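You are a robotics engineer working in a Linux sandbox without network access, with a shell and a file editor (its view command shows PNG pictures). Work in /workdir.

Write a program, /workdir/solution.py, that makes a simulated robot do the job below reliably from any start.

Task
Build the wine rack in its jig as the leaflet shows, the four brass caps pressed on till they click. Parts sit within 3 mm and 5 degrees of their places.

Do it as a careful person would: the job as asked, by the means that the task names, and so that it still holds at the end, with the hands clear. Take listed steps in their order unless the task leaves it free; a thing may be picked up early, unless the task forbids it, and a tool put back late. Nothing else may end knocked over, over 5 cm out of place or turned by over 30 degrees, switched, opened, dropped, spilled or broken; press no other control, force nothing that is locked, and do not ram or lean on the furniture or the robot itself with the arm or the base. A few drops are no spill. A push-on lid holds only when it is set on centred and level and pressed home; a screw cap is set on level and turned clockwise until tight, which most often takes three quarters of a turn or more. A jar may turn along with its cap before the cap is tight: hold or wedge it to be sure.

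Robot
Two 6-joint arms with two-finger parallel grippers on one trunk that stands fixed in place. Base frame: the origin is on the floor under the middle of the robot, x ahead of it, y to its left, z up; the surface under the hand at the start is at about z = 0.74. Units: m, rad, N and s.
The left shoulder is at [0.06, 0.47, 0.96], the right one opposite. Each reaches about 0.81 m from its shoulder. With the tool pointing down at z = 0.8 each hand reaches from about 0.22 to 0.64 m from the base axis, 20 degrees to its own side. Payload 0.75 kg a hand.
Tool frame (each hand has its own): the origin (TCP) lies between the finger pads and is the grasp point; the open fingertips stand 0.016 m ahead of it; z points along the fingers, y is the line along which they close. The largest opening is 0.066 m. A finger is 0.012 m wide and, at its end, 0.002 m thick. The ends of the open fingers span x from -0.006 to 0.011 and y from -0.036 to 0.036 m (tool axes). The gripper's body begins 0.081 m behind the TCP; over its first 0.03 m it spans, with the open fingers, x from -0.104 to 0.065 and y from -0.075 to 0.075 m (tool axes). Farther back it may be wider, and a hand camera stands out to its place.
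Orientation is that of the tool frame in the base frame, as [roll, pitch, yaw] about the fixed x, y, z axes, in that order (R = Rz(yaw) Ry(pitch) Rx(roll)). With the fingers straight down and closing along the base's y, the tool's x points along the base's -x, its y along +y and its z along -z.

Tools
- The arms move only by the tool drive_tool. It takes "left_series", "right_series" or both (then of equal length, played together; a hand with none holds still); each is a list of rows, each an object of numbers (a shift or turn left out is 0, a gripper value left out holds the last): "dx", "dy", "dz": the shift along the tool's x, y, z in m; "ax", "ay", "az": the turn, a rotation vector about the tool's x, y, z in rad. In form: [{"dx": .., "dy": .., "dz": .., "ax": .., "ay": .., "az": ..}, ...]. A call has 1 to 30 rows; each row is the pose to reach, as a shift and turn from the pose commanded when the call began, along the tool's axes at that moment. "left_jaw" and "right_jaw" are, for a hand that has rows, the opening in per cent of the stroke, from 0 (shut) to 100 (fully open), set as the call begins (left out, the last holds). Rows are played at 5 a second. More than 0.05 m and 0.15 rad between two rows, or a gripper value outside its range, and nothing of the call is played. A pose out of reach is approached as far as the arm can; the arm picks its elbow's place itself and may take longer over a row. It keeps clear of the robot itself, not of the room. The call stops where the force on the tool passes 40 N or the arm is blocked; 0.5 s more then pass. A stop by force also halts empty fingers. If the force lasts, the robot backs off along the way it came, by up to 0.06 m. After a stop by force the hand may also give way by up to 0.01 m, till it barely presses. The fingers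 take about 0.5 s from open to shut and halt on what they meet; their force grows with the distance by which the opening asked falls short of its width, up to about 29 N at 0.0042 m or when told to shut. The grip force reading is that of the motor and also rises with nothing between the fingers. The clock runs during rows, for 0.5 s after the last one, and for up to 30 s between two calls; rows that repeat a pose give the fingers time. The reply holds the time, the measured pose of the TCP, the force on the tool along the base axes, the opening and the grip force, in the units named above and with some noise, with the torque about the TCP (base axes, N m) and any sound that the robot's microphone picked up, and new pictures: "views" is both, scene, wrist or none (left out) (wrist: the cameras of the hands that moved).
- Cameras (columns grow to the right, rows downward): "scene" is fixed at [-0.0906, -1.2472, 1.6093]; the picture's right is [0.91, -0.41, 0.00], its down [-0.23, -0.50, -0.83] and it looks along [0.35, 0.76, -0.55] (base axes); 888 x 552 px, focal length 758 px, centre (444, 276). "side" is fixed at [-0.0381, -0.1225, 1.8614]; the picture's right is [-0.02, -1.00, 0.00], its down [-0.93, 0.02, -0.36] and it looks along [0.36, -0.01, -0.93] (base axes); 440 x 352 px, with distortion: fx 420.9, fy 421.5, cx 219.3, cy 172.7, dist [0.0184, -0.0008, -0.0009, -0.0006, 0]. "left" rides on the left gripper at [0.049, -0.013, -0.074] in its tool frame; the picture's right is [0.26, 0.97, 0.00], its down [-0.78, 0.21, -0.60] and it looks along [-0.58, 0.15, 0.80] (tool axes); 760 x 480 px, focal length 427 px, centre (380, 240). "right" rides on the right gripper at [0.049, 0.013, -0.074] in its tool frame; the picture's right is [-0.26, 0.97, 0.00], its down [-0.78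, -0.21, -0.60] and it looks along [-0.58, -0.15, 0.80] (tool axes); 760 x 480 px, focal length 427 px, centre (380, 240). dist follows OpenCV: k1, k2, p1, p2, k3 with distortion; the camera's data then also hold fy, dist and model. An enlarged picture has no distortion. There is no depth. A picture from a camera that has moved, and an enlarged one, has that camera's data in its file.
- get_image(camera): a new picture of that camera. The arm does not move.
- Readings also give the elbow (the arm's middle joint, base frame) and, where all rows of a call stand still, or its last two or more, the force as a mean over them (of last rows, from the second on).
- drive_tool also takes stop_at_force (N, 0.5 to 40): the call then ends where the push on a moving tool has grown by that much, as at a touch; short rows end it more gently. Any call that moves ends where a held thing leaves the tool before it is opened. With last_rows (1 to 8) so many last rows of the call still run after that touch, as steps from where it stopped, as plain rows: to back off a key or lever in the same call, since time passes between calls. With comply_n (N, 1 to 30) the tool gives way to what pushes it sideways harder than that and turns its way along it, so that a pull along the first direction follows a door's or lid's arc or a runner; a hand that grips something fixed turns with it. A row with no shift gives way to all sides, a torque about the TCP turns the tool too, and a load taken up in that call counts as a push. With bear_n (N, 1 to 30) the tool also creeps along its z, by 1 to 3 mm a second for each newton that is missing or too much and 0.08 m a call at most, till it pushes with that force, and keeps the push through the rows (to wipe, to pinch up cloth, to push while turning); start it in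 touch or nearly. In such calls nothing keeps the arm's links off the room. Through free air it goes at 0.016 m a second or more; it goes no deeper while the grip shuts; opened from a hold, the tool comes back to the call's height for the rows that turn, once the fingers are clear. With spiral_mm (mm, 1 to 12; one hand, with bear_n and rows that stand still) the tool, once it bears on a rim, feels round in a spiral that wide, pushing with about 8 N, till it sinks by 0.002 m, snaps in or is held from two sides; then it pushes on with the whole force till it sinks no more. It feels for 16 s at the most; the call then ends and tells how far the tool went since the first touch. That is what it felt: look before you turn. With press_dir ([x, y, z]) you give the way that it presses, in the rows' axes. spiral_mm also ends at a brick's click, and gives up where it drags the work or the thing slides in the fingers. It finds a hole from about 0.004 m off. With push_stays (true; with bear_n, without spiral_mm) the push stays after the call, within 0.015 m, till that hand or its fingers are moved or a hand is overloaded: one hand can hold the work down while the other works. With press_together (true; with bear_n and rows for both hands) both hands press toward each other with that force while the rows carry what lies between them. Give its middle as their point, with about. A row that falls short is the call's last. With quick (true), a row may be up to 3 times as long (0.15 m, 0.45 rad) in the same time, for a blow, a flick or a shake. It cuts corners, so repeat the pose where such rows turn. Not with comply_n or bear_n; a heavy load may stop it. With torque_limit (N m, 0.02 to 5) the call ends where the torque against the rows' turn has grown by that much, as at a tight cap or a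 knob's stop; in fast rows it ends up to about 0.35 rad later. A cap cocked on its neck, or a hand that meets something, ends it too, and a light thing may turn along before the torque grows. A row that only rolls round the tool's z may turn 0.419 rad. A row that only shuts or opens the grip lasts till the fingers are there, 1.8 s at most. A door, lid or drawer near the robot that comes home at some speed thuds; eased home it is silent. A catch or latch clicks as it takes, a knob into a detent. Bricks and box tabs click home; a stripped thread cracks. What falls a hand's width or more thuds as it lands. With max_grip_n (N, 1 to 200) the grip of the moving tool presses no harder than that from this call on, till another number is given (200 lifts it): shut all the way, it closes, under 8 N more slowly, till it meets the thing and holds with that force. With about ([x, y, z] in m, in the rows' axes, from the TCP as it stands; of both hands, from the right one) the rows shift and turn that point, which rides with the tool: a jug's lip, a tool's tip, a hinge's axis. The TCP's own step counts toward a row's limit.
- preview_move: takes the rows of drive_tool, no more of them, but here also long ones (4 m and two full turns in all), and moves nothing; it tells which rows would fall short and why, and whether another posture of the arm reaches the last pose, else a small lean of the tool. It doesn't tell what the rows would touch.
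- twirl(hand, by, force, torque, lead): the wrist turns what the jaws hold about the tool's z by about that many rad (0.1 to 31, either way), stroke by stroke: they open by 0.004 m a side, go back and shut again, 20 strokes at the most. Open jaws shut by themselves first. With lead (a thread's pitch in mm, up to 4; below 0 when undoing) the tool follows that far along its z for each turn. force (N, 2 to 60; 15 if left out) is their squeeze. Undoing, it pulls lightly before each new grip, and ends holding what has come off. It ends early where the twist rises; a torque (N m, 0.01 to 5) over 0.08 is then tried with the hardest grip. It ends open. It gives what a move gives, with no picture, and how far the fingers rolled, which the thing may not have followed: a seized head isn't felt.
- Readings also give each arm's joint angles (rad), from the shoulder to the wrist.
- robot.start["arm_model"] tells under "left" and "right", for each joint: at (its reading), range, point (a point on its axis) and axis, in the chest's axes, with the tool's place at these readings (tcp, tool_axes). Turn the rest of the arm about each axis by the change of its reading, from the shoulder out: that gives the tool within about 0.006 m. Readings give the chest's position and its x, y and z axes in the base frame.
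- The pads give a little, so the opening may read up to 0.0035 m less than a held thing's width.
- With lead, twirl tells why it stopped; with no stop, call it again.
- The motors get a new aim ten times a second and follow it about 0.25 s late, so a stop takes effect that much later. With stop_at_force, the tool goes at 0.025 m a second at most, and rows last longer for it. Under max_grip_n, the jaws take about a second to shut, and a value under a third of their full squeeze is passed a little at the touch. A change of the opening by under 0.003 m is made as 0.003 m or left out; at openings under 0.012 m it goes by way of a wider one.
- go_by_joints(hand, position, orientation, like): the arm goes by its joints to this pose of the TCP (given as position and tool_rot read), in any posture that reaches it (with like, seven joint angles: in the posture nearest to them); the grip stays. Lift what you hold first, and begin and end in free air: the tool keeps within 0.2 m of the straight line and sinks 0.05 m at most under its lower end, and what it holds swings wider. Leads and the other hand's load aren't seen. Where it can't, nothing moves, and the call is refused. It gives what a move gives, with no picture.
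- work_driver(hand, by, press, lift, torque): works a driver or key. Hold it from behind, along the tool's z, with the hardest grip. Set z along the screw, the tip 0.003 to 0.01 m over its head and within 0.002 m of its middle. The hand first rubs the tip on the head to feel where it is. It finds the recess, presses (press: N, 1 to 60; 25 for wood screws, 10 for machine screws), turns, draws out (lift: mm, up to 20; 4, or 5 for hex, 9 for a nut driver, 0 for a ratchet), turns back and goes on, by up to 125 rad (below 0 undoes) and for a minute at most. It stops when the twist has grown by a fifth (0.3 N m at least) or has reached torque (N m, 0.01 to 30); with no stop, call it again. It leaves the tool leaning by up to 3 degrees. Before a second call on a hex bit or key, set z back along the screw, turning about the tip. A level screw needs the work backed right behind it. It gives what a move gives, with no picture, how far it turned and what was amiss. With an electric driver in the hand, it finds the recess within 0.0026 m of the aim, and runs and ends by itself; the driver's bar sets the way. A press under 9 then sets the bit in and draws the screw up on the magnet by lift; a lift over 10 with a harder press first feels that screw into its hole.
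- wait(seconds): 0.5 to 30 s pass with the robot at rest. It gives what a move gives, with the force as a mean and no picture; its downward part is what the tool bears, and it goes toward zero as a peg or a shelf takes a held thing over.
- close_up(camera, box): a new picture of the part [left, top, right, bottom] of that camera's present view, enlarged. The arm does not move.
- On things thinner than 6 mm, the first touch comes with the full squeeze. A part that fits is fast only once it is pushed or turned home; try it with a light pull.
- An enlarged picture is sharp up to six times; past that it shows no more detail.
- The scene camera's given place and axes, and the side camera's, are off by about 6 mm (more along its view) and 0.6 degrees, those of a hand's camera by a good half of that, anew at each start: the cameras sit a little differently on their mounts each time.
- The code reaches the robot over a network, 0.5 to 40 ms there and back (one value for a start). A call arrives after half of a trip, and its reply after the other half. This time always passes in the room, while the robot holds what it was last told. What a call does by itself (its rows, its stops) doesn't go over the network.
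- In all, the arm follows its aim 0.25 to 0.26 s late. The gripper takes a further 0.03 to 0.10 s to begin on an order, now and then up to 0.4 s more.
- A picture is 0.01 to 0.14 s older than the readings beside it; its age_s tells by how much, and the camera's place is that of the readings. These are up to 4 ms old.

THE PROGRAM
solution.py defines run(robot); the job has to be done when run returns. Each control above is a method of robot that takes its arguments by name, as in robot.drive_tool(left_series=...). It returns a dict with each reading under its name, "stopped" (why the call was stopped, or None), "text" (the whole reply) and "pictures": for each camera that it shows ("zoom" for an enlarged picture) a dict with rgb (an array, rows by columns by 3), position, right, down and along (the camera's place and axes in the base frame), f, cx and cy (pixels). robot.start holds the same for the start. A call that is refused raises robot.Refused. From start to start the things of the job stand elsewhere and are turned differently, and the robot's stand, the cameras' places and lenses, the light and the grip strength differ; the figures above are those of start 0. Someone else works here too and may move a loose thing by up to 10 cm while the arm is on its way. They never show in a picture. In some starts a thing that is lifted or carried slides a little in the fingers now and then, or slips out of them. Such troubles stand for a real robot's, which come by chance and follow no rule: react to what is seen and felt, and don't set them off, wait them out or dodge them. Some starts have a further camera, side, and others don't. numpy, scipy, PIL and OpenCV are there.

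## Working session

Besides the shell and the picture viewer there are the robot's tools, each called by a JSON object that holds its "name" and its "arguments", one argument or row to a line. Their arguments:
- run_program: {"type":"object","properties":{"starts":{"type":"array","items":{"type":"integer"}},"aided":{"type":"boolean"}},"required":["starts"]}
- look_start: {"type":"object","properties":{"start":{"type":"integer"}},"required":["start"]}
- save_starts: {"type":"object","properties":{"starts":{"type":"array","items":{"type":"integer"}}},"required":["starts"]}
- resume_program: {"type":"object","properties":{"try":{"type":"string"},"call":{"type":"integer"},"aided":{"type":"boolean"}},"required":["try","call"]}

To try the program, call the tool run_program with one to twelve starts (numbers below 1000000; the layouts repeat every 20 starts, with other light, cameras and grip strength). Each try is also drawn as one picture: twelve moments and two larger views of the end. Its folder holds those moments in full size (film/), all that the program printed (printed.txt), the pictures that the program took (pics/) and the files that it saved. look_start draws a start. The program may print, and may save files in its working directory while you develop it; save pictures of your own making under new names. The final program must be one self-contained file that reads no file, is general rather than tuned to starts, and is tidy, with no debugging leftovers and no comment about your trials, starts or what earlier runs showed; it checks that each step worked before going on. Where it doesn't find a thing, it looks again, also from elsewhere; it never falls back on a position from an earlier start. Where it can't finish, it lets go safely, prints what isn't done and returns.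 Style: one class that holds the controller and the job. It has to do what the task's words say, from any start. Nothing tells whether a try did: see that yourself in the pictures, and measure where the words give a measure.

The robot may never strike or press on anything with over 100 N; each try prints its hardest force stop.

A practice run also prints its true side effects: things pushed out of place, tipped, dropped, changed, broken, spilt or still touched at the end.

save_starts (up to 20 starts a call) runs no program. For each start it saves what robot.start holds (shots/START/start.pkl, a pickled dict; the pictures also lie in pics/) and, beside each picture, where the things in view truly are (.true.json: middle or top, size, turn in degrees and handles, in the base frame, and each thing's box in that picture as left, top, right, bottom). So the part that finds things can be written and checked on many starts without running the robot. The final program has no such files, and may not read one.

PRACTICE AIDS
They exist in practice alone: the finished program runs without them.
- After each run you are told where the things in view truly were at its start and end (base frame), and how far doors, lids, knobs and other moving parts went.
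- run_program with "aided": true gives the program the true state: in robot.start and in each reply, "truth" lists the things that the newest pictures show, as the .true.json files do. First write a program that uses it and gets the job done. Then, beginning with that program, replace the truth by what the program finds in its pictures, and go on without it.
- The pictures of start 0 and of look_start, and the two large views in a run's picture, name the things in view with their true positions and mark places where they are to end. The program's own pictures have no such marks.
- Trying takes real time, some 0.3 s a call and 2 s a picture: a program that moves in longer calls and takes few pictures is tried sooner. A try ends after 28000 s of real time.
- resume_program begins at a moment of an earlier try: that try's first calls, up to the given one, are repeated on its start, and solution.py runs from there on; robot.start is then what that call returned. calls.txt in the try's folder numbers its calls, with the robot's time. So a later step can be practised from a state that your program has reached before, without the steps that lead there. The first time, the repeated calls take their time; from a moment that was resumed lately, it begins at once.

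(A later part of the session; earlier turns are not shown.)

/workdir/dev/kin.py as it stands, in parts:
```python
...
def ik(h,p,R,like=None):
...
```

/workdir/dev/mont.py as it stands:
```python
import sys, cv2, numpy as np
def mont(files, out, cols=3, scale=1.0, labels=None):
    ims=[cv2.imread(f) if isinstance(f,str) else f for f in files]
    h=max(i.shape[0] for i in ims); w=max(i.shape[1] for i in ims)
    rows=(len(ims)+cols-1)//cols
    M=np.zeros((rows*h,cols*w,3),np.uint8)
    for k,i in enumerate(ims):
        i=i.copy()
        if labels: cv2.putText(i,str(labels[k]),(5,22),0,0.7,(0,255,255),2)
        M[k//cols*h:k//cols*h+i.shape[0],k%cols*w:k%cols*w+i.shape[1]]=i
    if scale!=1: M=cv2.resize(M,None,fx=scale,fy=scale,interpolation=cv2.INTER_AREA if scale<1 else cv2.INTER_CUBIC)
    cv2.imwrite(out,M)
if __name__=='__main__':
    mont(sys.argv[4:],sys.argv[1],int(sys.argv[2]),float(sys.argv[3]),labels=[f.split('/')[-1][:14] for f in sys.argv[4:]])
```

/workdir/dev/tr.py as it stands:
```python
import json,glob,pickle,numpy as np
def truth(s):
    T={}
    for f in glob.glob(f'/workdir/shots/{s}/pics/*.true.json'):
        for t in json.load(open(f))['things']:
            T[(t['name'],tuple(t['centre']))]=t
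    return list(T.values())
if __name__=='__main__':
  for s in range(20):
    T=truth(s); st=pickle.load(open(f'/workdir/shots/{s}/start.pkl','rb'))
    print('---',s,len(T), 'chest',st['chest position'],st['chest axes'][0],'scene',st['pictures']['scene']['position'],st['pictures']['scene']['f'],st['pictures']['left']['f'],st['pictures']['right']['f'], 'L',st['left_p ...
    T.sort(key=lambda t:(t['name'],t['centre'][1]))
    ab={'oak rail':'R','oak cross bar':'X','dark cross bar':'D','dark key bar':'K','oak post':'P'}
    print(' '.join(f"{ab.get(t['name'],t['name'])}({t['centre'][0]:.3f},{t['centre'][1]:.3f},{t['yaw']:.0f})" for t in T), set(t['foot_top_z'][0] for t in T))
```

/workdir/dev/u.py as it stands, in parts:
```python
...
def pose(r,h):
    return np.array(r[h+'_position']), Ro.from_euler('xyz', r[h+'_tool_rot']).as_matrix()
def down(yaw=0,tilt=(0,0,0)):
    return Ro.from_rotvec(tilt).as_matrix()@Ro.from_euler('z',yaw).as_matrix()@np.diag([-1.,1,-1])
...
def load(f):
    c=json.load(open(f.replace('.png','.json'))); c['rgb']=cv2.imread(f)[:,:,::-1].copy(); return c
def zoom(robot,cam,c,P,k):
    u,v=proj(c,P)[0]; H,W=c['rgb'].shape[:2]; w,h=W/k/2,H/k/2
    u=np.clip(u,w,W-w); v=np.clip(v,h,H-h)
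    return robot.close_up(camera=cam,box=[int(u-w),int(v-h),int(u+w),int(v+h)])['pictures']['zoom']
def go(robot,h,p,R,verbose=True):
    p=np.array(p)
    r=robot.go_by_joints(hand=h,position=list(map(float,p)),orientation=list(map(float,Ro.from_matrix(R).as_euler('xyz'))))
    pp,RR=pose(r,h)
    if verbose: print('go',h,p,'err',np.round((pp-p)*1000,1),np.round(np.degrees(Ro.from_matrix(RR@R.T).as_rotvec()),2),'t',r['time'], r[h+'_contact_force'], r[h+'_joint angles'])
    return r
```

```bash
cd /workdir; cat > dev/geo.py <<'E'
import cv2
import numpy as np
from types import SimpleNamespace as Record
from scipy.spatial import ConvexHull
from scipy.spatial.transform import Rotation

MM, DEG = 1e-3, np.pi / 180
TABLE, PLY, OAK, DARK, STOP, BRASS, ROBOT, BEECH, CARD = range(9)

def unit(v):
    v = np.asarray(v, float)
    return v / np.maximum(np.linalg.norm(v, axis=-1, keepdims=True), 1e-12)

def turn(axis, angle):
    c, s = np.cos(angle), np.sin(angle)
    i, j = (axis + 1) % 3, (axis + 2) % 3
    R = np.eye(3)
    R[i, i], R[i, j], R[j, i], R[j, j] = c, -s, s, c
    return R

def pose_of(position=(0, 0, 0), R=np.eye(3)):
    T = np.eye(4)
    T[:3, :3], T[:3, 3] = R, position
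    return T

def inverse(T):
    return pose_of(-T[:3, :3].T @ T[:3, 3], T[:3, :3].T)

def carry(T, points):
    return np.asarray(points) @ T[:3, :3].T + T[:3, 3]

def step_pose(step):
    return pose_of(step[:3], cv2.Rodrigues(np.asarray(step[3:], float))[0])

def pose_step(T):
    return np.r_[T[:3, 3], Rotation.from_matrix(T[:3, :3]).as_rotvec()]

def spread(shift, angle):
    return np.diag(np.r_[np.ones(3) * shift, np.ones(3) * angle] ** 2)

def box(lo, hi):
    return np.array([[x, y, z] for x in (lo[0], hi[0]) for y in (lo[1], hi[1]) for z in (lo[2], hi[2])], float)

def ring(radius, z, x=0, y=0, n=24):
    a = np.arange(n) * 2 * np.pi / n
    return np.c_[x + radius * np.cos(a), y + radius * np.sin(a), np.full(n, z)]

def planes_of(points):
    eq = ConvexHull(points).equations
    return eq[np.unique(eq.round(6), axis=0, return_index=True)[1]]

def loop_edges(upper, before, after):
    """Edges of a closed loop of points, between the faces that run to two neighbouring loops."""
    a, b = upper, np.roll(upper, -1, 0)
    return np.stack([a, b, unit(np.cross(b - a, a - before)), unit(np.cross(b - a, after - a))], 1)

def make_shape(pieces, edges, cones=(), spacing=MM):
    """pieces: (material, corner points) of convex solids; edges: rows of end, end, normal, normal; cones: r0, z0, r1, z1."""
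    edges = np.concatenate(edges)
    length = np.linalg.norm(edges[:, 1] - edges[:, 0], axis=1)
    count = np.maximum(np.round(length / spacing), 1).astype(int)
    index = np.repeat(np.arange(len(edges)), count)
    share = np.concatenate([(np.arange(n) + .5) / n for n in count])
    corners = np.concatenate([p for _, p in pieces])
    return Record(pieces=[(m, planes_of(p)) for m, p in pieces], lo=corners.min(0), hi=corners.max(0), edges=edges, index=index, share=share,
                  bounds=planes_of(box(corners.min(0), corners.max(0))), cones=cones, corners=corners)

def block_edges(loops):
    """Edges of a convex block given as loops from the bottom up (anticlockwise from above)."""
    flat = lambda p: (p + p.mean(0)) / 2
    padded = [flat(loops[0])] + loops + [flat(loops[-1])]
    edges = [loop_edges(padded[k], padded[k - 1], padded[k + 1]) for k in range(1, len(padded) - 1)]
    for k, low in enumerate(loops[:-1]):
        if len(low) < 10:
            face = edges[k][:, 3]
            edges.append(np.stack([low, loops[k + 1], face, np.roll(face, 1, 0)], 1))
    return edges

def oblong(x, y, hx, hy, z):
    return np.array([[x - hx, y - hy, z], [x + hx, y - hy, z], [x + hx, y + hy, z], [x - hx, y + hy, z]])

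def hole_edges(radius, z, x, y, up):
    rim = ring(radius, z, x, y)
    inward = unit([x, y, z] - (rim + np.roll(rim, -1, 0)) / 2)
    return np.stack([rim, np.roll(rim, -1, 0), np.tile([0., 0, up], (len(rim), 1)), inward], 1)

D = dict(bx=134, by=140, bt=8, pitch=104, sg=15, sy=76, shx=4.5, shy=10, ey=133, ehx=12, ehy=6, sh=6, sc=2, screw=52, screwr=3.5,
         L=126, W=10, H=9, nw=10.8, nd=0., ch=1.5, hr=5., 
         hx=16, hy=100, hh=23, pr=10, pb=100, tr=4.4, tt=30, tb=18, tc=1., pc=0.7,
         cr=11., ch0=16., crt=9., ch1=12., crb=10.5, ch2=1.5)

def jig_shape(d=D):
    d = Record(**{k: v * MM for k, v in d.items()})
    loops = [oblong(0, 0, d.bx, d.by, z) for z in (-d.bt, 0)]
    pieces, edges = [(PLY, np.concatenate(loops))], block_edges(loops)
    for sx in (-1, 1):
        for sy in (-1, 1):
            edges.append(hole_edges(d.screwr, 0, sx * d.screw, sy * d.screw, 1))
            for x, y, hx, hy in ((d.pitch - d.sg, d.sy, d.shx, d.shy), (d.pitch + d.sg, d.sy, d.shx, d.shy), (d.pitch, d.ey, d.ehx, d.ehy)):
                loops = [oblong(sx * x, sy * y, hx - cut, hy - cut, z) for cut, z in ((0, 0), (0, d.sh - d.sc), (d.sc, d.sh))]
                pieces.append((STOP, np.concatenate(loops)))
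                edges += block_edges(loops)
    return make_shape(pieces, edges)

def bar_shape(material, notches, holes, d=D):
    d = Record(**{k: v * MM for k, v in d.items()})
    outline, pieces, start, before = [], [], -d.L, 0
    for side in (-1, 1):
        line = [(-d.L, side * d.H)]
        for x, notch in zip((-d.pitch, 0, d.pitch), notches):
            if notch == side:
                line += [(x + s * u, side * z) for s in (-1, 1) for u, z in ((d.nw + d.ch, d.H), (d.nw, d.H - d.ch), (d.nw, -d.nd))[::-s]]
        outline += (line + [(d.L, side * d.H)])[::-side]
    for x, notch in zip((-d.pitch, 0, d.pitch, None), notches + (0,)):
        end = d.L if x is None else x - d.nw
        cut = [(u + s * c, z) for u, s, n in ((start, 1, before), (end, -1, notch)) for side in (-1, 1)
               for c, z in (((d.ch, side * d.H), (0, side * (d.H - d.ch))) if n == side else ((0, side * d.H),))]
        pieces.append((material, np.array([[u, y, z] for u, z in cut for y in (-d.W, d.W)])))
        if x is not None:
            pieces.append((material, box((end, -d.W, -notch * d.H), (x + d.nw, d.W, -notch * d.nd))))
            start, before = x + d.nw, notch
    near, far = [np.array([[x, y, z] for x, z in outline]) for y in (-d.W, d.W)]
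    run = unit(np.roll(near, -1, 0) - near)
    face = np.c_[run[:, 2], run[:, 1], -run[:, 0]]
    edges = [np.stack([p, np.roll(p, -1, 0), face, np.tile([0., y, 0], (len(p), 1))], 1) for p, y in ((near, -1), (far, 1))]
    edges.append(np.stack([near, far, face, np.roll(face, 1, 0)], 1))
    if holes:
        for x in (-d.pitch, d.pitch):
            edges += [hole_edges(d.hr, side * (-d.nd if notches[0] == side else d.H), x, 0, side) for side in (-1, 1)]
    return make_shape(pieces, edges)

def turned_shape(sections):
    pieces, edges, cones = [], [], []
    for material, profile in sections:
        loops = [ring(r, z) for r, z in profile]
        pieces.append((material, np.concatenate([ring(r, z, n=16) for r, z in profile])))
        edges += block_edges(loops)
        cones += [a + b for a, b in zip(profile, profile[1:])]
    return make_shape(pieces, edges, cones)

def post_shape(d=D):
    d = Record(**{k: v * MM for k, v in d.items()})
    return turned_shape([(OAK, [(d.pr, 0), (d.pr, d.pb - d.pc), (d.pr - d.pc, d.pb)]),
                         (BEECH, [(d.tr - d.tc, -d.tb), (d.tr, d.tc - d.tb), (d.tr, 0)]),
                         (BEECH, [(d.tr, d.pb), (d.tr, d.pb + d.tt - d.tc), (d.tr - d.tc, d.pb + d.tt)])])

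def cap_shape(d=D):
    d = Record(**{k: v * MM for k, v in d.items()})
    return turned_shape([(BRASS, [(d.crb, 0), (d.cr, d.ch2), (d.cr, d.ch1), (d.crt, d.ch0)])])

def holder_shape(d=D):
    d = Record(**{k: v * MM for k, v in d.items()})
    loops = [oblong(0, 0, d.hx, d.hy, z) for z in (0, d.hh)]
    return make_shape([(PLY, np.concatenate(loops))], block_edges(loops))

def shapes(d=D):
    return dict(jig=jig_shape(d), holder=holder_shape(d), post=post_shape(d), cap=cap_shape(d),
                rail=bar_shape(OAK, (1, 1, 1), True, d), cross=bar_shape(OAK, (-1, 1, -1), True, d),
                middle=bar_shape(DARK, (-1, 1, -1), False, d), key=bar_shape(DARK, (-1, -1, -1), False, d))

def frame(pose, cov=None, shape=None, parent=None, **more):
    return Record(pose=pose, cov=cov, shape=shape, parent=parent, **more)

def world(f):
    return f.pose if f.parent is None else world(f.parent) @ f.pose

def chain(f):
    return [] if f is None else [f] + chain(f.parent)

def project(view, points, T=None):
    p = carry(inverse(world(view.camera) if T is None else T), points)
    return p[:, :2] / np.maximum(p[:, 2:], 1e-4) * view.f + view.centre, p[:, 2]

def rays(view, pixels):
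    return np.c_[(pixels - view.centre) / view.f, np.ones(len(pixels))] @ world(view.camera)[:3, :3].T

def enter(planes, origin, directions):
    height, rate = planes[:, :3] @ origin + planes[:, 3], directions @ planes[:, :3].T
    with np.errstate(divide='ignore', invalid='ignore'):
        t = -height / rate
    first, last = np.where(rate < 0, t, -np.inf).max(1), np.where(rate >= 0, t, np.inf).min(1)
    return np.where((first < last) & (last > 0), first, np.inf)

def cast(view, pixels, bodies):
    """Depth, material and body index of what each pixel should show."""
    origin, directions = world(view.camera)[:3, 3], rays(view, pixels)
    depth, material, owner = np.full(len(pixels), np.inf), np.full(len(pixels), TABLE), np.full(len(pixels), -1)
    for k, body in enumerate(bodies):
        back = inverse(world(body))
        o, d = carry(back, origin), directions @ back[:3, :3].T
        near = np.flatnonzero(enter(body.shape.bounds, o, d) < depth)
        for stuff, planes in body.shape.pieces if len(near) else ():
            t = enter(planes, o, d[near])
            hit = t < depth[near]
            depth[near[hit]], material[near[hit]], owner[near[hit]] = t[hit], stuff, k
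    return depth, material, owner

def outline(view, body, gap):
    """Points on the body's edges that face the camera, about gap pixels apart: place, tangent, edge."""
    shape, T = body.shape, world(body)
    eye = carry(inverse(T), world(view.camera)[:3, 3])
    sight = unit(eye - shape.edges[:, 0])
    facing = np.maximum((sight * shape.edges[:, 2]).sum(1), (sight * shape.edges[:, 3]).sum(1)) > .02
    use = facing[shape.index]
    edge, share = shape.index[use], shape.share[use, None]
    ends = shape.edges[edge]
    points, along = ends[:, 0] + share * (ends[:, 1] - ends[:, 0]), unit(ends[:, 1] - ends[:, 0])
    for k, (r0, z0, r1, z1) in enumerate(shape.cones):
        c = (r0 + (r1 - r0) / (z1 - z0) * (eye[2] - z0)) / np.hypot(*eye[:2])
        n = max(int((z1 - z0) / MM), 1)
        for side in (-1, 1) if abs(c) < 1 else ():
            a = np.arctan2(eye[1], eye[0]) + side * np.arccos(c)
            low, high = [np.array([r * np.cos(a), r * np.sin(a), z]) for r, z in ((r0, z0), (r1, z1))]
            points = np.r_[points, low + (np.arange(n)[:, None] + .5) / n * (high - low)]
            along, edge = np.r_[along, np.tile(unit(high - low), (n, 1))], np.r_[edge, np.full(n, -1 - 2 * k - (side > 0))]
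            share = np.r_[share, (np.arange(n)[:, None] + .5) / n]
    pixel, depth = project(view, carry(T, points))
    run = project(view, carry(T, points + along * MM))[0] - pixel
    use = np.flatnonzero((depth > .02) & (pixel > 3).all(1) & (pixel < view.size - 4).all(1))
    use = use[np.diff(np.cumsum(np.linalg.norm(run[use], axis=1)) // gap, prepend=-1) > 0]
    return points[use], pixel[use], depth[use], unit(run[use]), edge[use], share[use, 0]

def samples(view, bodies, occluders, gap=7):
    """Visible edge points of the bodies with their normal in the picture and the materials on both sides."""
    found = [outline(view, body, gap) for body in bodies]
    point, pixel, depth, run, edge, share = [np.concatenate(x) for x in zip(*found)]
    body = np.repeat(np.arange(len(bodies)), [len(x[0]) for x in found])
    normal = np.c_[-run[:, 1], run[:, 0]]
    hit, material, owner = [x.reshape(3, -1) for x in cast(view, np.r_[pixel, pixel - 2 * normal, pixel + 2 * normal], occluders)]
    use = hit[0] > depth - .4 * MM
    use &= (hit[1:] > depth - 3 * MM - 12 * depth / view.f).all(0)
    return Record(point=point[use], pixel=pixel[use], depth=depth[use], normal=normal[use], body=body[use], edge=edge[use], share=share[use],
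                  sides=material[1:, use].T, owners=owner[1:, use].T)

def make_view(picture, camera):
    rgb = picture['rgb'].astype(np.float32)
    return Record(rgb=rgb, camera=camera, f=picture['f'], centre=np.array([picture['cx'], picture['cy']]) - .5, size=np.array(rgb.shape[1::-1]))

def camera_pose(picture):
    R = Rotation.from_matrix(np.array([picture[k] for k in ('right', 'down', 'along')]).T).as_matrix()
    return pose_of(picture['position'], R)

def tone(rgb):
    c = np.log(rgb + 8)
    return np.stack([c.mean(-1), c[..., 0] - c[..., 1], c[..., 2] - c[..., 1]], -1)

def profiles(view, s, reach):
    offsets = np.arange(-reach - 3, reach + 4)
    run = s.normal[:, None, ::-1] * [1, -1]
    at = s.pixel[:, None] + offsets[None, :, None] * s.normal[:, None]
    return sum(cv2.remap(view.rgb, (at + k * run).astype(np.float32), None, cv2.INTER_LINEAR, borderMode=cv2.BORDER_REPLICATE) for k in (-2, -1, 0, 1, 2)) / 5

def jacobian(view, s, bodies, free):
    """Change of each sample's pixel with the steps of the free frames: samples x 2 x parameters."""
    C = world(view.camera)
    J = np.zeros((len(s.point), 2, 6 * len(free)))
    for k, body in enumerate(bodies):
        use = s.body == k
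        P = carry(world(body), s.point[use])
        p = carry(inverse(C), P)
        lens = view.f / p[:, 2, None, None] * (C[:3, :2].T[None] - (p[:, :2] / p[:, 2:])[:, :, None] * C[:3, 2])
        for i, f in enumerate(free):
            sign = any(f is g for g in chain(body)) - any(f is g for g in chain(view.camera))
            if sign:
                T = world(f)
                local = lens @ T[:3, :3]
                J[use, :, 6 * i:6 * i + 6] = sign * np.concatenate([local, np.cross(carry(inverse(T), P)[:, None], local)], 2)
    return J
E
cat > dev/v1.py <<'E'
from geo import *
from scipy.linalg import block_diag
from u import load
def edges_simple(view,s,reach,K=3):
    pr=profiles(view,s,reach); t=tone(pr)
    d=(t[:,2:]-t[:,:-2])[:,1:-1]*[1,2.,1]
    st=np.linalg.norm(d,axis=2)  # offsets -reach-1..reach+1
    peak=(st[:,1:-1]>=st[:,:-2])&(st[:,1:-1]>st[:,2:])
    sc=np.where(peak,st[:,1:-1],0)
    k=np.argsort(-sc,1)[:,:K]; r=np.arange(len(k))[:,None]
    g=np.linalg.norm(pr[:,2:]-pr[:,:-2],axis=2)[:,1:-1]
    # subpixel: centroid of linear gradient
    w=np.stack([g[r,np.clip(k+1+o,0,g.shape[1]-1)] for o in (-1,0,1)],-1)**2
    off=k-reach+(w[...,2]-w[...,0])/np.maximum(w.sum(-1),1e-6)
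    return off,np.clip((sc[r,k]-.04)/.15,0,1)
def fit(views,bodies,occ,free,reaches=(12,6,3),gap=7,verbose=False):
    prior=[f.pose.copy() for f in free]; info=block_diag(*[np.linalg.inv(f.cov) for f in free])
    for reach in reaches:
        S=[samples(v,bodies,occ,gap) for v in views]
        M=[edges_simple(v,s,reach) for v,s in zip(views,S) if len(s.point)]
        J=np.concatenate([np.einsum('ij,ijk->ik',s.normal,jacobian(v,s,bodies,free)) for v,s in zip(views,S)])
        off=np.concatenate([m[0] for m in M]); q=np.concatenate([m[1] for m in M])
        x0=np.concatenate([pose_step(inverse(p)@f.pose) for p,f in zip(prior,free)]); x=np.zeros(len(x0))
        for sig in np.geomspace(reach*.7,max(.7,reach/5),8):
            r=off-(J@x)[:,None]; w=q*np.exp(-.5*(r/sig)**2); w=w/(w.sum(1,keepdims=True)+.2)
            W=w.sum(1)/max(sig,1)**2; y=(w*off).sum(1)/max(sig,1)**2
            H=(J*W[:,None]).T@J+info; x=np.linalg.solve(H,J.T@y-info@x0)
        for i,f in enumerate(free): f.pose=f.pose@step_pose(x[6*i:6*i+6])
        if verbose: print(reach,len(J),'support',w.sum(1).mean().round(2),'rms',np.sqrt((w*r*r).sum()/w.sum()).round(2))
    return w.sum(1).mean()
def draw(view,bodies,occ,k=1,gap=4):
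    s=samples(view,bodies,occ,gap); im=np.clip(view.rgb*1.3,0,255).astype(np.uint8)[:,:,::-1].copy()
    if k!=1: im=cv2.resize(im,None,fx=k,fy=k,interpolation=cv2.INTER_CUBIC)
    for p in (s.pixel+.5)*k-.5:
        x,y=np.round(p).astype(int)
        if 0<=y<im.shape[0] and 0<=x<im.shape[1]: im[y,x]=(255,255,0)
    return im
E
cat > dev/a2.py <<'E'
from v1 import *
from tr import truth
from mont import mont
import time,pickle
np.set_printoptions(precision=4,suppress=True,linewidth=160)
SH=shapes()
names={'oak rail':'rail','oak cross bar':'cross','dark cross bar':'middle','dark key bar':'key','oak post':'post'}
def scene0():
    flat=lambda s,a:np.diag(np.array([s,s,1e-6,1e-6,1e-6,a])**2)
    B=[frame(pose_of((.415,-.135,.748)),flat(.003,.001),SH['jig'],kind='jig'),frame(pose_of((.598,-.035,.74)),flat(.0003,.001),SH['holder'],kind='holder')]
    for t in truth(0):
        k=names[t['name']]; c=np.array(t['centre'])
        if k=='post': B.append(frame(pose_of((c[0],c[1],.763)),flat(.0003,1e-6),SH[k],kind=k))
        else: B.append(frame(pose_of(c,turn(2,t['yaw']*DEG)),flat(.0003,.3*DEG),SH[k],kind=k))
    for p in [(0.6088,0.096),(0.635,-0.079),(0.58,-0.170),(0.545,-0.492)]:
        B.append(frame(pose_of((*p,.74)),flat(.004,1e-6),SH['cap'],kind='cap'))
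    return B
if __name__=='__main__':
    B=scene0()
    P='/workdir/runs/004_start0/pics/'; Q='/workdir/runs/002_start0/pics/'
    c=load(P+'004_side.png'); side=frame(camera_pose(c),spread(.01,DEG))
    V=[make_view(load(P+f'{i:03d}_zoom.png'),side) for i in range(5,12)]
    c=load(Q+'000_scene.png'); scene=frame(camera_pose(c),spread(.01,DEG))
    U=[make_view(load(Q+f'{i:03d}_zoom.png'),scene) for i in (6,7)]+[make_view(load(P+f'{i:03d}_zoom.png'),scene) for i in range(12,17)]
    t=time.time()
    fit([make_view(c,scene)],B,B,[scene],(10,8,5,3),verbose=True); print(time.time()-t)
    fit([V[0],V[5],V[6]],B,B,[side],(16,10,6,3),verbose=True)
    fit(V+U,B,B,[side,scene]+B,(10,8,6,4,3),verbose=True)
    for b in B: print(b.kind,pose_step(b.pose))
    mont([draw(v,B,B) for v in (U[0],U[3],U[5],U[6])],'m1.png',2)
    pickle.dump((B,side,scene),open('s0.pkl','wb'))
E
cd dev; python3 a2.py
```

```text
10 1109 support 0.79 rms 1.55
8 1107 support 0.81 rms 1.12
5 1107 support 0.77 rms 0.71
3 1109 support 0.73 rms 0.55
0.3657667636871338
16 2621 support 0.82 rms 2.33
10 2591 support 0.82 rms 1.44
6 2590 support 0.77 rms 0.97
3 2587 support 0.66 rms 0.65
10 14536 support 0.71 rms 1.4
8 14508 support 0.69 rms 1.16
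6 14510 support 0.66 rms 0.94
4 14504 support 0.6 rms 0.73
3 14502 support 0.58 rms 0.66
jig [ 0.4153 -0.1344  0.748  -0.     -0.     -0.001 ]
holder [ 0.5954 -0.0351  0.74    0.     -0.     -0.0011]
rail [ 0.2701  0.1697  0.749  -0.     -0.     -1.5945]
rail [ 0.3385 -0.4606  0.749   0.     -0.     -1.5958]
cross [ 0.4354 -0.4497  0.749   0.     -0.     -1.6113]
cross [ 0.3942  0.1835  0.749   0.      0.     -1.6232]
middle [ 0.4871  0.1362  0.749   0.      0.     -1.584 ]
key [ 0.5994 -0.4889  0.749  -0.      0.      1.6579]
rail [ 0.3301  0.169   0.749  -0.     -0.     -1.7167]
rail [ 0.2737 -0.4023  0.749  -0.     -0.     -1.4989]
cross [ 0.3881 -0.4284  0.749   0.     -0.     -1.5743]
cross [ 0.4422  0.1642  0.749   0.      0.     -1.5832]
middle [ 0.4942 -0.4307  0.749  -0.     -0.     -1.459 ]
key [ 0.5353  0.136   0.749   0.      0.     -1.6065]
post [0.5982 0.04   0.763  0.     0.     0.    ]
post [ 0.5983 -0.0098  0.763   0.      0.      0.    ]
post [ 0.5982 -0.06    0.763   0.      0.      0.    ]
post [ 0.5982 -0.1101  0.763  -0.      0.      0.    ]
cap [ 0.6112  0.097   0.74    0.     -0.     -0.    ]
cap [ 0.6351 -0.0804  0.74   -0.      0.     -0.    ]
cap [ 0.5817 -0.1693  0.74    0.     -0.     -0.    ]
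cap [ 0.5485 -0.4965  0.74    0.      0.     -0.    ]
```

View /workdir/dev/m1.png

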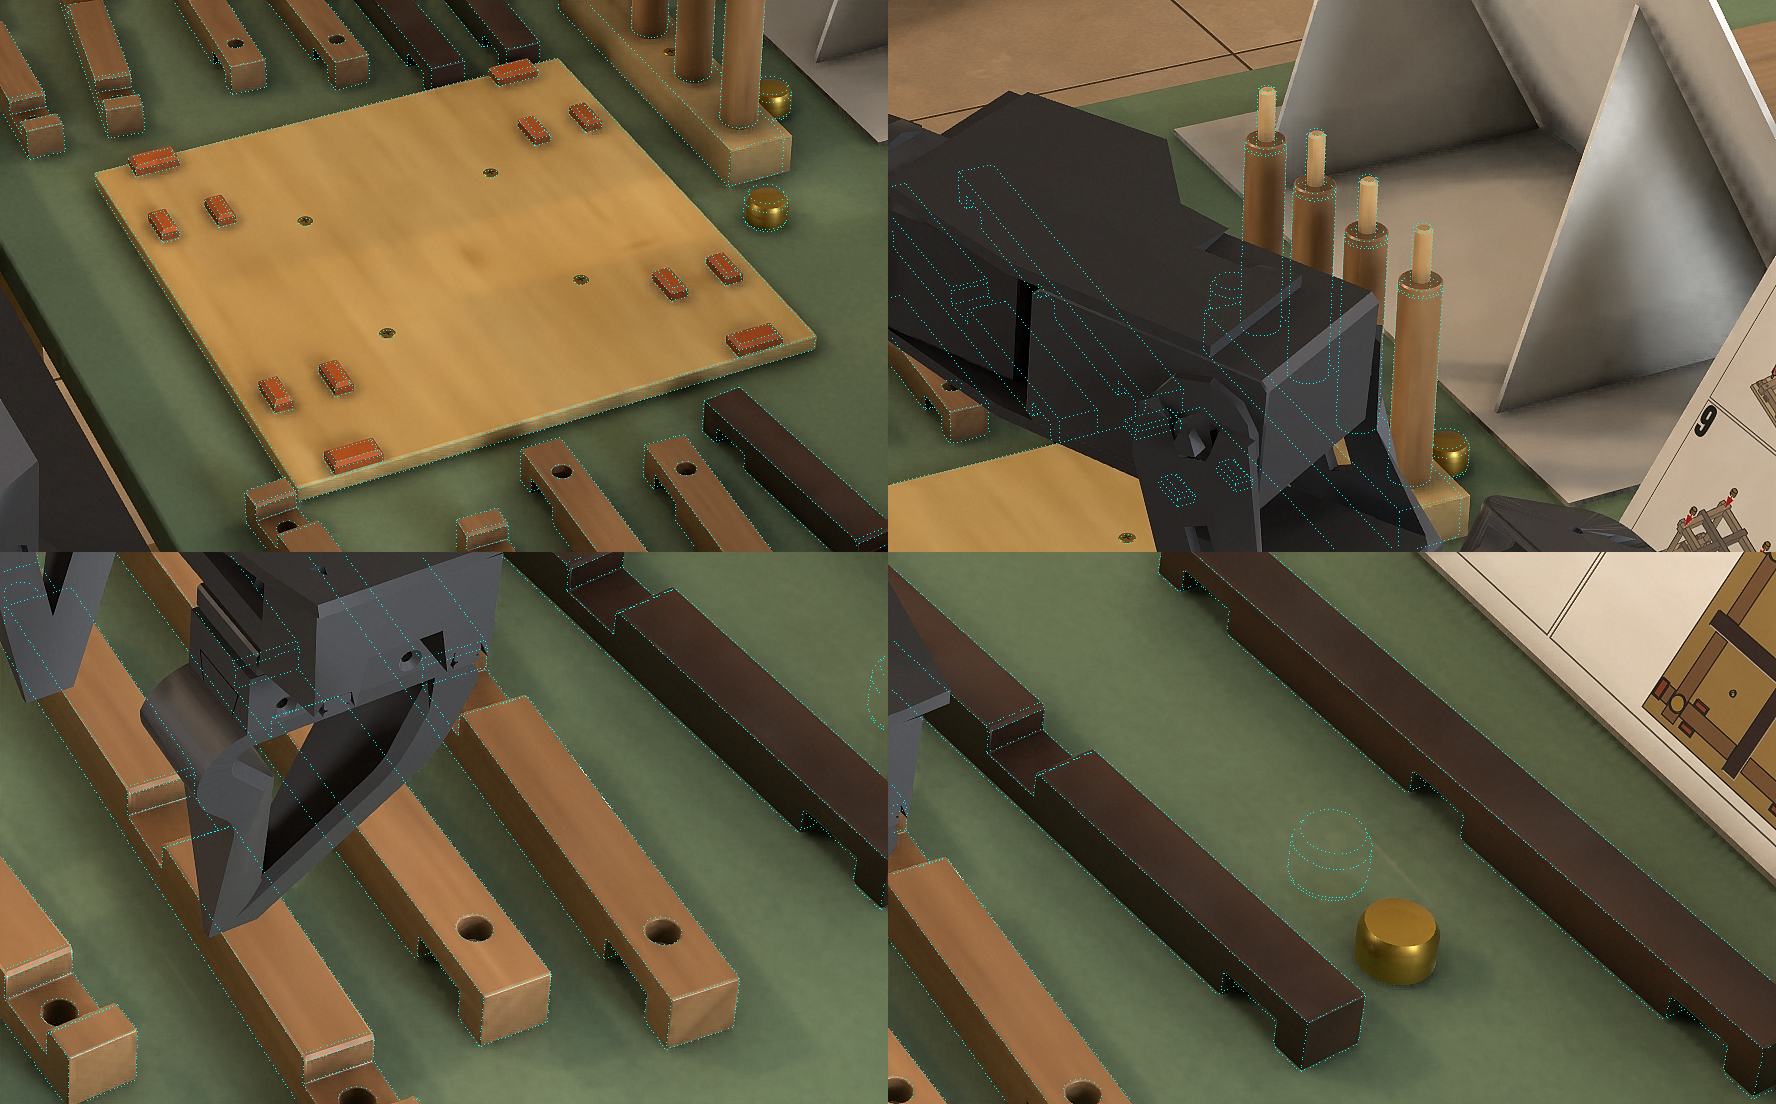

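```bash
cd /workdir/dev; cat > dims.py <<'E'
from v1 import *
def repoint(view,s,bodies,SH):
    out=np.zeros((len(s.point),2))
    for k,b in enumerate(bodies):
        use=np.flatnonzero(s.body==k)
        if not len(use): continue
        sh=SH[b.kind]; e=s.edge[use]; t=s.share[use,None]
        E=sh.edges[np.maximum(e,0)]; P=E[:,0]+t*(E[:,1]-E[:,0])
        for i in np.flatnonzero(e<0):
            r0,z0,r1,z1=sh.cones[(-1-e[i])//2]; d=unit(s.point[use[i],:2]); tt=t[i,0]
            P[i]=np.r_[d*(r0+tt*(r1-r0)),z0+tt*(z1-z0)]
        out[use]=project(view,carry(world(b),P))[0]
    return out
def fitdims(views,bodies,free,d,keys,reaches,occ=None,build=shapes):
    occ=occ or bodies
    prior=[f.pose.copy() for f in free]; info=block_diag(*[np.linalg.inv(f.cov) for f in free],np.eye(len(keys))/2.**2)
    for reach in reaches:
        SH=build(d)
        for b in bodies: b.shape=SH[b.kind]
        S=[samples(v,bodies,occ,6) for v in views]
        M=[edges_simple(v,s,reach) for v,s in zip(views,S)]
        J=np.concatenate([np.einsum('ij,ijk->ik',s.normal,jacobian(v,s,bodies,free)) for v,s in zip(views,S)])
        base=[repoint(v,s,bodies,SH) for v,s in zip(views,S)]; cols=[]
        for k in keys:
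            S2=build({**d,k:d[k]+.01})
            cols.append(np.concatenate([((repoint(v,s,bodies,S2)-b)*s.normal).sum(1)/.01 for v,s,b in zip(views,S,base)]))
        J=np.c_[J,np.array(cols).T]
        off=np.concatenate([m[0] for m in M]); q=np.concatenate([m[1] for m in M])
        x0=np.r_[np.concatenate([pose_step(inverse(p)@f.pose) for p,f in zip(prior,free)]),np.zeros(len(keys))]; x=np.zeros(len(x0))
        for sig in np.geomspace(reach*.7,max(.8,reach/5),10):
            r=off-(J@x)[:,None]; w=q*np.exp(-.5*(r/sig)**2); w=w/(w.sum(1,keepdims=True)+.2)
            W=w.sum(1)/max(sig,1)**2; y=(w*off).sum(1)/max(sig,1)**2
            H=(J*W[:,None]).T@J+info; x=np.linalg.solve(H,J.T@y-info@x0)
        for i,f in enumerate(free): f.pose=f.pose@step_pose(x[6*i:6*i+6])
        for k,v in zip(keys,x[6*len(free):]): d[k]+=v
        print(reach,len(J),'support',w.sum(1).mean().round(2),'rms',np.sqrt((w*r*r).sum()/w.sum()).round(2))
    sd=np.sqrt(np.diag(np.linalg.inv(H)))[6*len(free):]
    print(' '.join(f'{k}={d[k]:.2f}({s:.2f})' for k,s in zip(keys,sd)))
    SH=build(d)
    for b in bodies: b.shape=SH[b.kind]
E
cat > a3.py <<'E'
from a2 import *
from dims import *
from u import back
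B,side,scene=pickle.load(open('s0.pkl','rb'))
P='/workdir/runs/004_start0/pics/'; Q='/workdir/runs/002_start0/pics/'
V=[make_view(load(P+f'{i:03d}_zoom.png'),side) for i in range(5,12)]
U=[make_view(load(Q+f'{i:03d}_zoom.png'),scene) for i in (6,7)]+[make_view(load(P+f'{i:03d}_zoom.png'),scene) for i in range(12,17)]
r=rays(U[6],np.array([[1397-888,922-552.]]))[0]; o=scene.pose[:3,3]; B[-1].pose[:2,3]=(o+r*(.756-o[2])/r[2])[:2]
B[0].cov=np.diag(np.array([.003,.003,.002,1e-6,1e-6,1e-3])**2); B[1].cov=np.diag(np.array([.003,.003,1e-6,1e-6,1e-6,1e-3])**2)
for b in B[14:18]: b.cov=np.diag(np.array([.0003,.0003,.002,1e-6,1e-6,1e-6])**2)
d=dict(D); keys=[k for k in d if k not in('L','tb','H')]
fitdims(V+U,B,[side,scene]+B,d,keys,(10,8,6,4,3,3))
for b in B[:2]+B[14:]: print(b.kind,pose_step(b.pose))
pickle.dump((B,side,scene,d),open('s1.pkl','wb'))
mont([draw(U[0],B,B,3)[750:1300,1700:2600],draw(U[3],B,B,3)[200:750,900:1800],draw(U[4],B,B,3)[850:1400,900:1800],draw(U[6],B,B,3)[950:1500,900:1800]],'m1.png',2)
E
python3 a3.py
```

```text
10 16901 support 0.74 rms 1.2
8 16772 support 0.73 rms 0.91
6 16719 support 0.71 rms 0.7
4 16795 support 0.68 rms 0.52
3 16698 support 0.69 rms 0.53
3 16682 support 0.69 rms 0.52
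bx=135.00(0.04) by=140.14(0.04) bt=7.65(0.06) pitch=104.20(0.02) sg=15.29(0.03) sy=76.06(0.04) shx=4.68(0.03) shy=10.04(0.04) ey=133.00(0.04) ehx=11.95(0.04) ehy=6.39(0.04) sh=4.78(0.04) sc=-0.12(0.03) screw=52.10(0.08) screwr=0.05(0.08) W=9.84(0.01) nw=10.36(0.02) nd=0.24(0.03) ch=0.94(0.02) hr=4.54(0.03) hx=18.08(0.06) hy=100.26(0.09) hh=21.77(0.10) pr=9.90(0.03) pb=105.12(0.13) tr=4.04(0.05) tt=26.04(0.13) tc=1.29(0.12) pc=0.61(0.07) cr=9.61(0.04) ch0=13.31(0.15) crt=9.73(0.09) ch1=13.21(0.11) crb=10.71(0.09) ch2=-0.45(2.00)
jig [ 0.415  -0.1348  0.7485 -0.     -0.     -0.0008]
holder [ 0.5985 -0.0349  0.74    0.     -0.     -0.0005]
post [ 0.5985  0.0403  0.7621 -0.      0.      0.    ]
post [ 0.5986 -0.0096  0.7621  0.      0.      0.    ]
post [ 0.5986 -0.0597  0.7621  0.      0.      0.    ]
post [ 0.5986 -0.1099  0.7621 -0.      0.     -0.    ]
cap [ 0.6129  0.098   0.74    0.     -0.     -0.    ]
cap [ 0.637  -0.0786  0.74   -0.      0.      0.    ]
cap [ 0.5831 -0.1693  0.74    0.     -0.     -0.    ]
cap [ 0.5465 -0.532   0.74   -0.      0.      0.    ]
```

View /workdir/dev/m1.png

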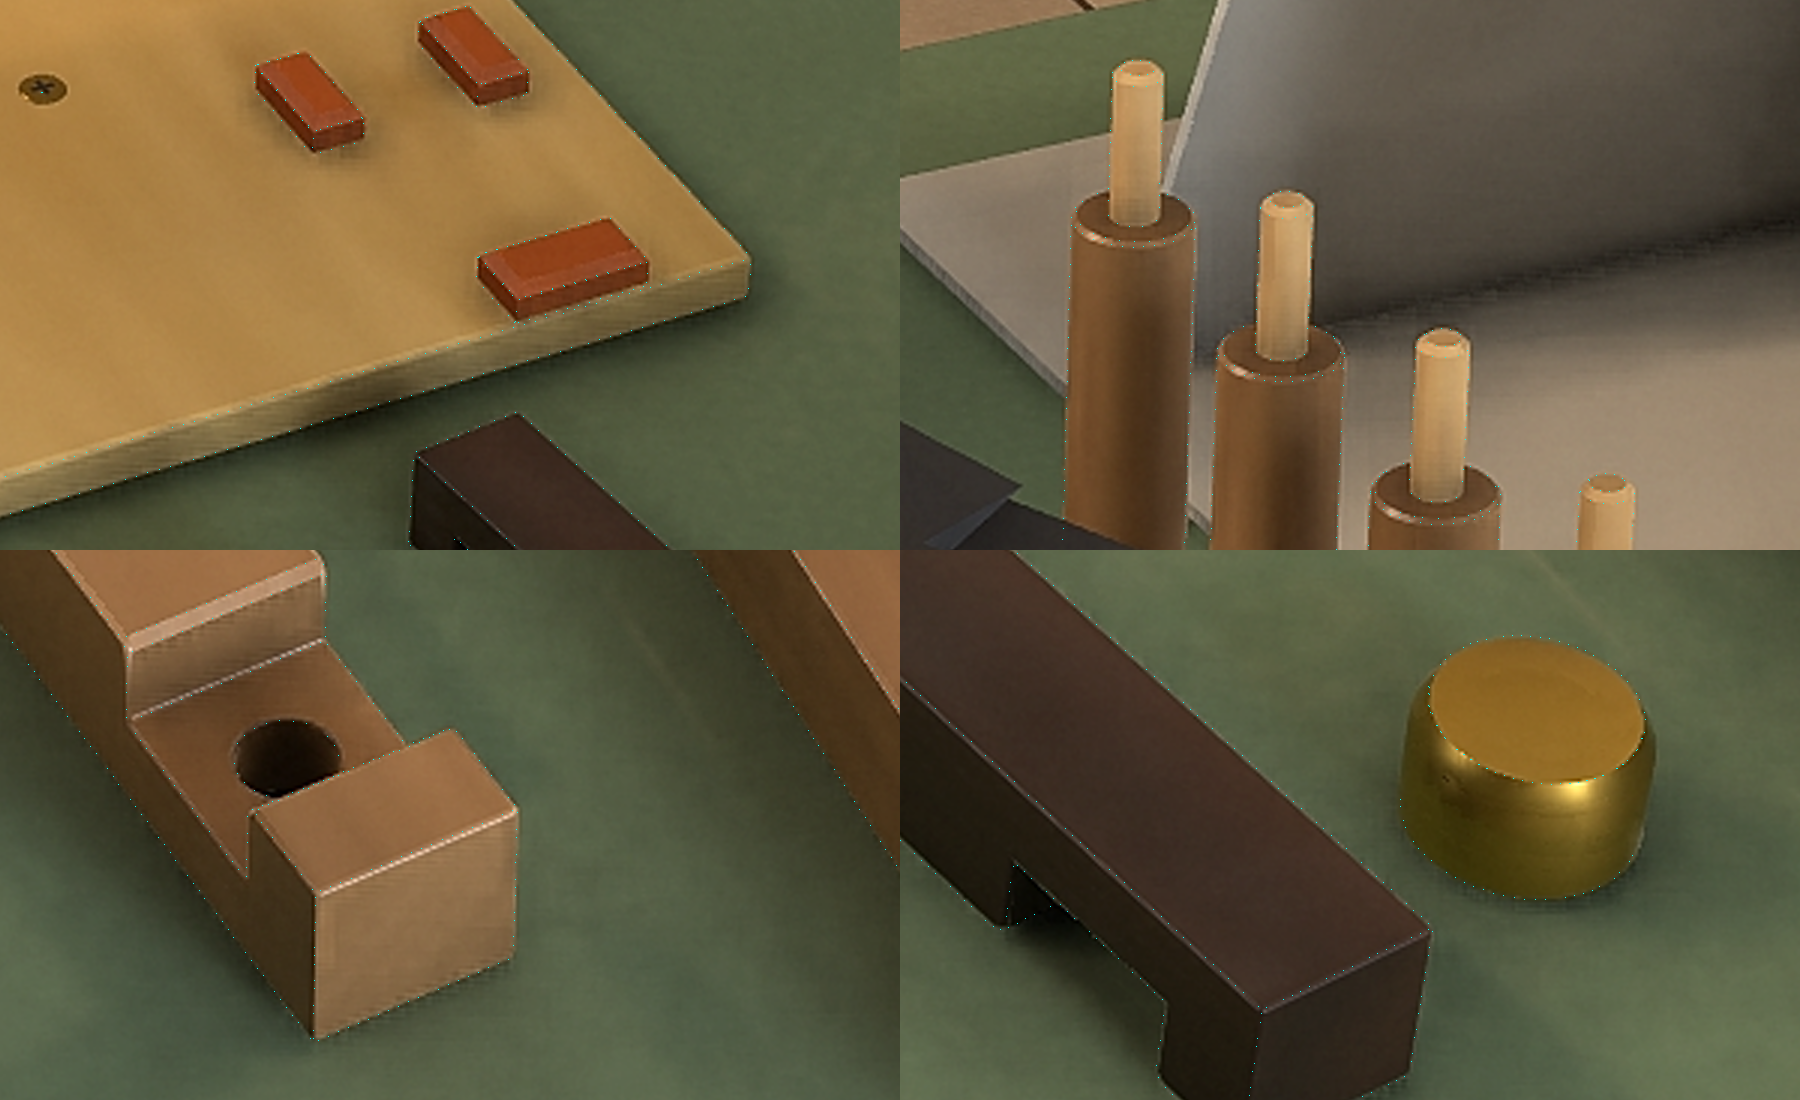

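```bash
cd /workdir; cat > solution.py <<'E'
import sys; sys.path.insert(0,'/workdir/dev')
from u import *
from kin import *
def run(robot):
    log=[]; rng=np.random.default_rng(1)
    def keep(h,r,tag):
        p=robot.get_image(camera=h)['pictures'][h]
        ok,buf=cv2.imencode('.png',p['rgb']); p=dict(p); p['rgb']=buf
        log.append(dict(h=h,tag=tag,r={k:v for k,v in r.items() if k not in('pictures','text')},pic=p))
    def outside(h,r,tag,P):
        ps={}
        for cam in ('scene','side'):
            p=zoom(robot,cam,robot.start['pictures'][cam],P,2.0 if cam=='scene' else 1.6); p=dict(p); p['rgb']=cv2.imencode('.png',p['rgb'])[1]; ps[cam]=p
        log.append(dict(h=h,tag=tag,r={k:v for k,v in r.items() if k not in('pictures','text')},pics=ps))
    park={'left':[0.12,0.25,1.05],'right':[0.12,-0.25,1.05]}
    for h,other in (('right','left'),('left','right')):
        go(robot,other,park[other],down(0.8 if other=='right' else -0.8),False)
        if h=='right': go(robot,h,[0.36,-0.14,0.80],down(0),False)
        else: go(robot,h,[0.36,0.0,0.82],down(-1.2),False)
        for jaw in (100,80,60,45,30,15,0,100):
            r=robot.drive_tool(**{h+'_series':[{'dx':0}]*4,h+'_jaw':jaw}); keep(h,r,'jaw'); print(h,jaw,r[h+'_width'],r[h+'_grip_force'])
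        if h=='right':
            for k,(yaw,tilt) in enumerate([(0,0),(0.8,0),(1.6,0),(2.4,0),(3.0,0),(-0.8,0),(-1.6,0),(0.3,-0.9),(1.9,-0.9)]):
                P=np.array([0.42,-0.2,0.83+0.05*(tilt!=0)]); R=down(yaw,(0,tilt,0))
                r=go(robot,h,P,R,False); outside(h,r,'hand',P-0.1*R[:,2]); keep(h,r,'pose')
        n=0
        while n<36:
            P=np.array([rng.uniform(.27,.48),rng.uniform(-.5,-.05) if h=='right' else rng.uniform(-.05,.3),rng.uniform(.83,.95)])
            yaw=rng.uniform(-np.pi,np.pi); a=rng.uniform(0,2*np.pi); t=rng.uniform(0,.6)
            R=down(yaw,(t*np.cos(a),t*np.sin(a),0)); q=ik(h,P,R)
            if q is None or abs(q[5])>2.7 or abs(q[3])>1.4 or q[2]<.6 or q[4]<.25: continue
            look=R@[-.45,0,.89]; g=P+look*(.75-P[2])/look[2]
            if not(.3<g[0]<.52 and -.45<g[1]<.2) or (P[0]>.42 and P[1]>-.2 and P[1]<.12 and P[2]<.93): continue
            try: r=go(robot,h,P,R,False)
            except robot.Refused as e: print(e); continue
            keep(h,r,'pose'); n+=1
            if n%6==0:
                for d in ([0,0,.035],[0,0,-.035],[.02,0,0],[-.02,0,0],[0,.02,0],[0,-.02,0]):
                    t=R.T@d; r=robot.drive_tool(**{h+'_series':[dict(dx=t[0],dy=t[1],dz=t[2])]*2})
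                    if n%12==0: keep(h,r,'step')
    pickle.dump(log,open('log.pkl','wb'))
E
```

```text
(no output)
```

{"name": "run_program", "arguments": {
  "starts": [0,20]
}}

```text
start 0: the program ran to its end; ended at 259 s after 324 calls; force stops 0; side effects: none; picture: runs/006_start0/film.png
truly, at the start (base frame, m): oak rail middle [0.27, 0.169, 0.749], turned -92.0 degrees; oak rail middle [0.338, -0.46, 0.749], turned -91.0 degrees; oak cross bar middle [0.435, -0.45, 0.749], turned -92.0 degrees; oak cross bar middle [0.394, 0.183, 0.749], turned -93.0 degrees; dark cross bar middle [0.487, 0.136, 0.749], turned -91.0 degrees; dark key bar middle [0.6, -0.488, 0.749], turned 95.0 degrees; oak rail middle [0.33, 0.168, 0.749], turned -98.0 degrees; oak rail middle [0.273, -0.402, 0.749], turned -86.0 degrees; oak cross bar middle [0.388, -0.428, 0.749], turned -90.0 degrees; oak cross bar middle [0.442, 0.164, 0.749], turned -91.0 degrees; dark cross bar middle [0.494, -0.43, 0.749], turned -84.0 degrees; dark key bar middle [0.536, 0.136, 0.749], turned -92.0 degrees; oak post middle [0.598, 0.04, 0.819], turned 90.0 degrees; oak post middle [0.598, -0.01, 0.819], turned 90.0 degrees; oak post middle [0.598, -0.06, 0.819], turned 90.0 degrees; oak post middle [0.598, -0.11, 0.819], turned 90.0 degrees
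truly, at the end (base frame, m): oak rail middle [0.27, 0.169, 0.749], turned -92.0 degrees; oak rail middle [0.338, -0.46, 0.749], turned -91.0 degrees; oak cross bar middle [0.435, -0.45, 0.749], turned -92.0 degrees; oak cross bar middle [0.394, 0.183, 0.749], turned -93.0 degrees; dark cross bar middle [0.487, 0.136, 0.749], turned -91.0 degrees; dark key bar middle [0.6, -0.488, 0.749], turned 95.0 degrees; oak rail middle [0.33, 0.168, 0.749], turned -98.0 degrees; oak rail middle [0.273, -0.402, 0.749], turned -86.0 degrees; oak cross bar middle [0.388, -0.428, 0.749], turned -90.0 degrees; oak cross bar middle [0.442, 0.164, 0.749], turned -91.0 degrees; dark cross bar middle [0.494, -0.43, 0.749], turned -84.0 degrees; dark key bar middle [0.536, 0.136, 0.749], turned -92.0 degrees; oak post middle [0.598, 0.04, 0.819], turned 90.0 degrees; oak post middle [0.598, -0.01, 0.819], turned 90.0 degrees; oak post middle [0.598, -0.06, 0.819], turned 90.0 degrees; oak post middle [0.598, -0.11, 0.819], turned 90.0 degrees
right 100 0.0661 0.1
right 80 0.0528 0.1
right 60 0.0399 0.0
right 45 0.0301 0.1
right 30 0.0199 0.1
right 15 0.0101 0.1
right 0 0.0 22.3
right 100 0.0658 0.1
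left 100 0.0661 0.2
left 80 0.0528 0.0
left 60 0.0399 0.1
left 45 0.0301 0.0
left 30 0.0199 0.0
left 15 0.0101 0.0
left 0 0.0 22.5
left 100 0.0661 0.0

start 20: the program ran to its end; ended at 260 s after 324 calls; force stops 0; side effects: none; picture: runs/006_start20/film.png
truly, at the start (base frame, m): oak rail middle [0.27, 0.169, 0.749], turned -92.0 degrees; oak rail middle [0.338, -0.46, 0.749], turned -91.0 degrees; oak cross bar middle [0.435, -0.45, 0.749], turned -92.0 degrees; oak cross bar middle [0.394, 0.183, 0.749], turned -93.0 degrees; dark cross bar middle [0.487, 0.136, 0.749], turned -91.0 degrees; dark key bar middle [0.6, -0.488, 0.749], turned 95.0 degrees; oak rail middle [0.33, 0.168, 0.749], turned -98.0 degrees; oak rail middle [0.273, -0.402, 0.749], turned -86.0 degrees; oak cross bar middle [0.388, -0.428, 0.749], turned -90.0 degrees; oak cross bar middle [0.442, 0.164, 0.749], turned -91.0 degrees; dark cross bar middle [0.494, -0.43, 0.749], turned -84.0 degrees; dark key bar middle [0.536, 0.136, 0.749], turned -92.0 degrees; oak post middle [0.598, 0.04, 0.819], turned 90.0 degrees; oak post middle [0.598, -0.01, 0.819], turned 90.0 degrees; oak post middle [0.598, -0.06, 0.819], turned 90.0 degrees; oak post middle [0.598, -0.11, 0.819], turned 90.0 degrees
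truly, at the end (base frame, m): oak rail middle [0.27, 0.169, 0.749], turned -92.0 degrees; oak rail middle [0.338, -0.46, 0.749], turned -91.0 degrees; oak cross bar middle [0.435, -0.45, 0.749], turned -92.0 degrees; oak cross bar middle [0.394, 0.183, 0.749], turned -93.0 degrees; dark cross bar middle [0.487, 0.136, 0.749], turned -91.0 degrees; dark key bar middle [0.6, -0.488, 0.749], turned 95.0 degrees; oak rail middle [0.33, 0.168, 0.749], turned -98.0 degrees; oak rail middle [0.273, -0.402, 0.749], turned -86.0 degrees; oak cross bar middle [0.388, -0.428, 0.749], turned -90.0 degrees; oak cross bar middle [0.442, 0.164, 0.749], turned -91.0 degrees; dark cross bar middle [0.494, -0.43, 0.749], turned -84.0 degrees; dark key bar middle [0.536, 0.136, 0.749], turned -92.0 degrees; oak post middle [0.598, 0.04, 0.819], turned 90.0 degrees; oak post middle [0.598, -0.01, 0.819], turned 90.0 degrees; oak post middle [0.598, -0.06, 0.819], turned 90.0 degrees; oak post middle [0.598, -0.11, 0.819], turned 90.0 degrees
right 100 0.0659 0.0
right 80 0.0529 0.0
right 60 0.04 0.0
right 45 0.03 0.1
right 30 0.02 0.1
right 15 0.01 0.2
right 0 0.0 23.1
right 100 0.0659 0.1
left 100 0.0659 0.1
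left 80 0.0529 0.0
left 60 0.04 0.1
left 45 0.03 0.0
left 30 0.02 0.1
left 15 0.01 0.1
left 0 0.0 23.4
left 100 0.0659 0.1
```

```bash
cd /workdir; ls runs; du -sh runs; df -h /workdir | tail -1
```

```text
002_start0
003_start0
004_start0
005_start0
006_start0
006_start20
356M	runs
/dev/vda        252G  1.9G   80G   3% /
```

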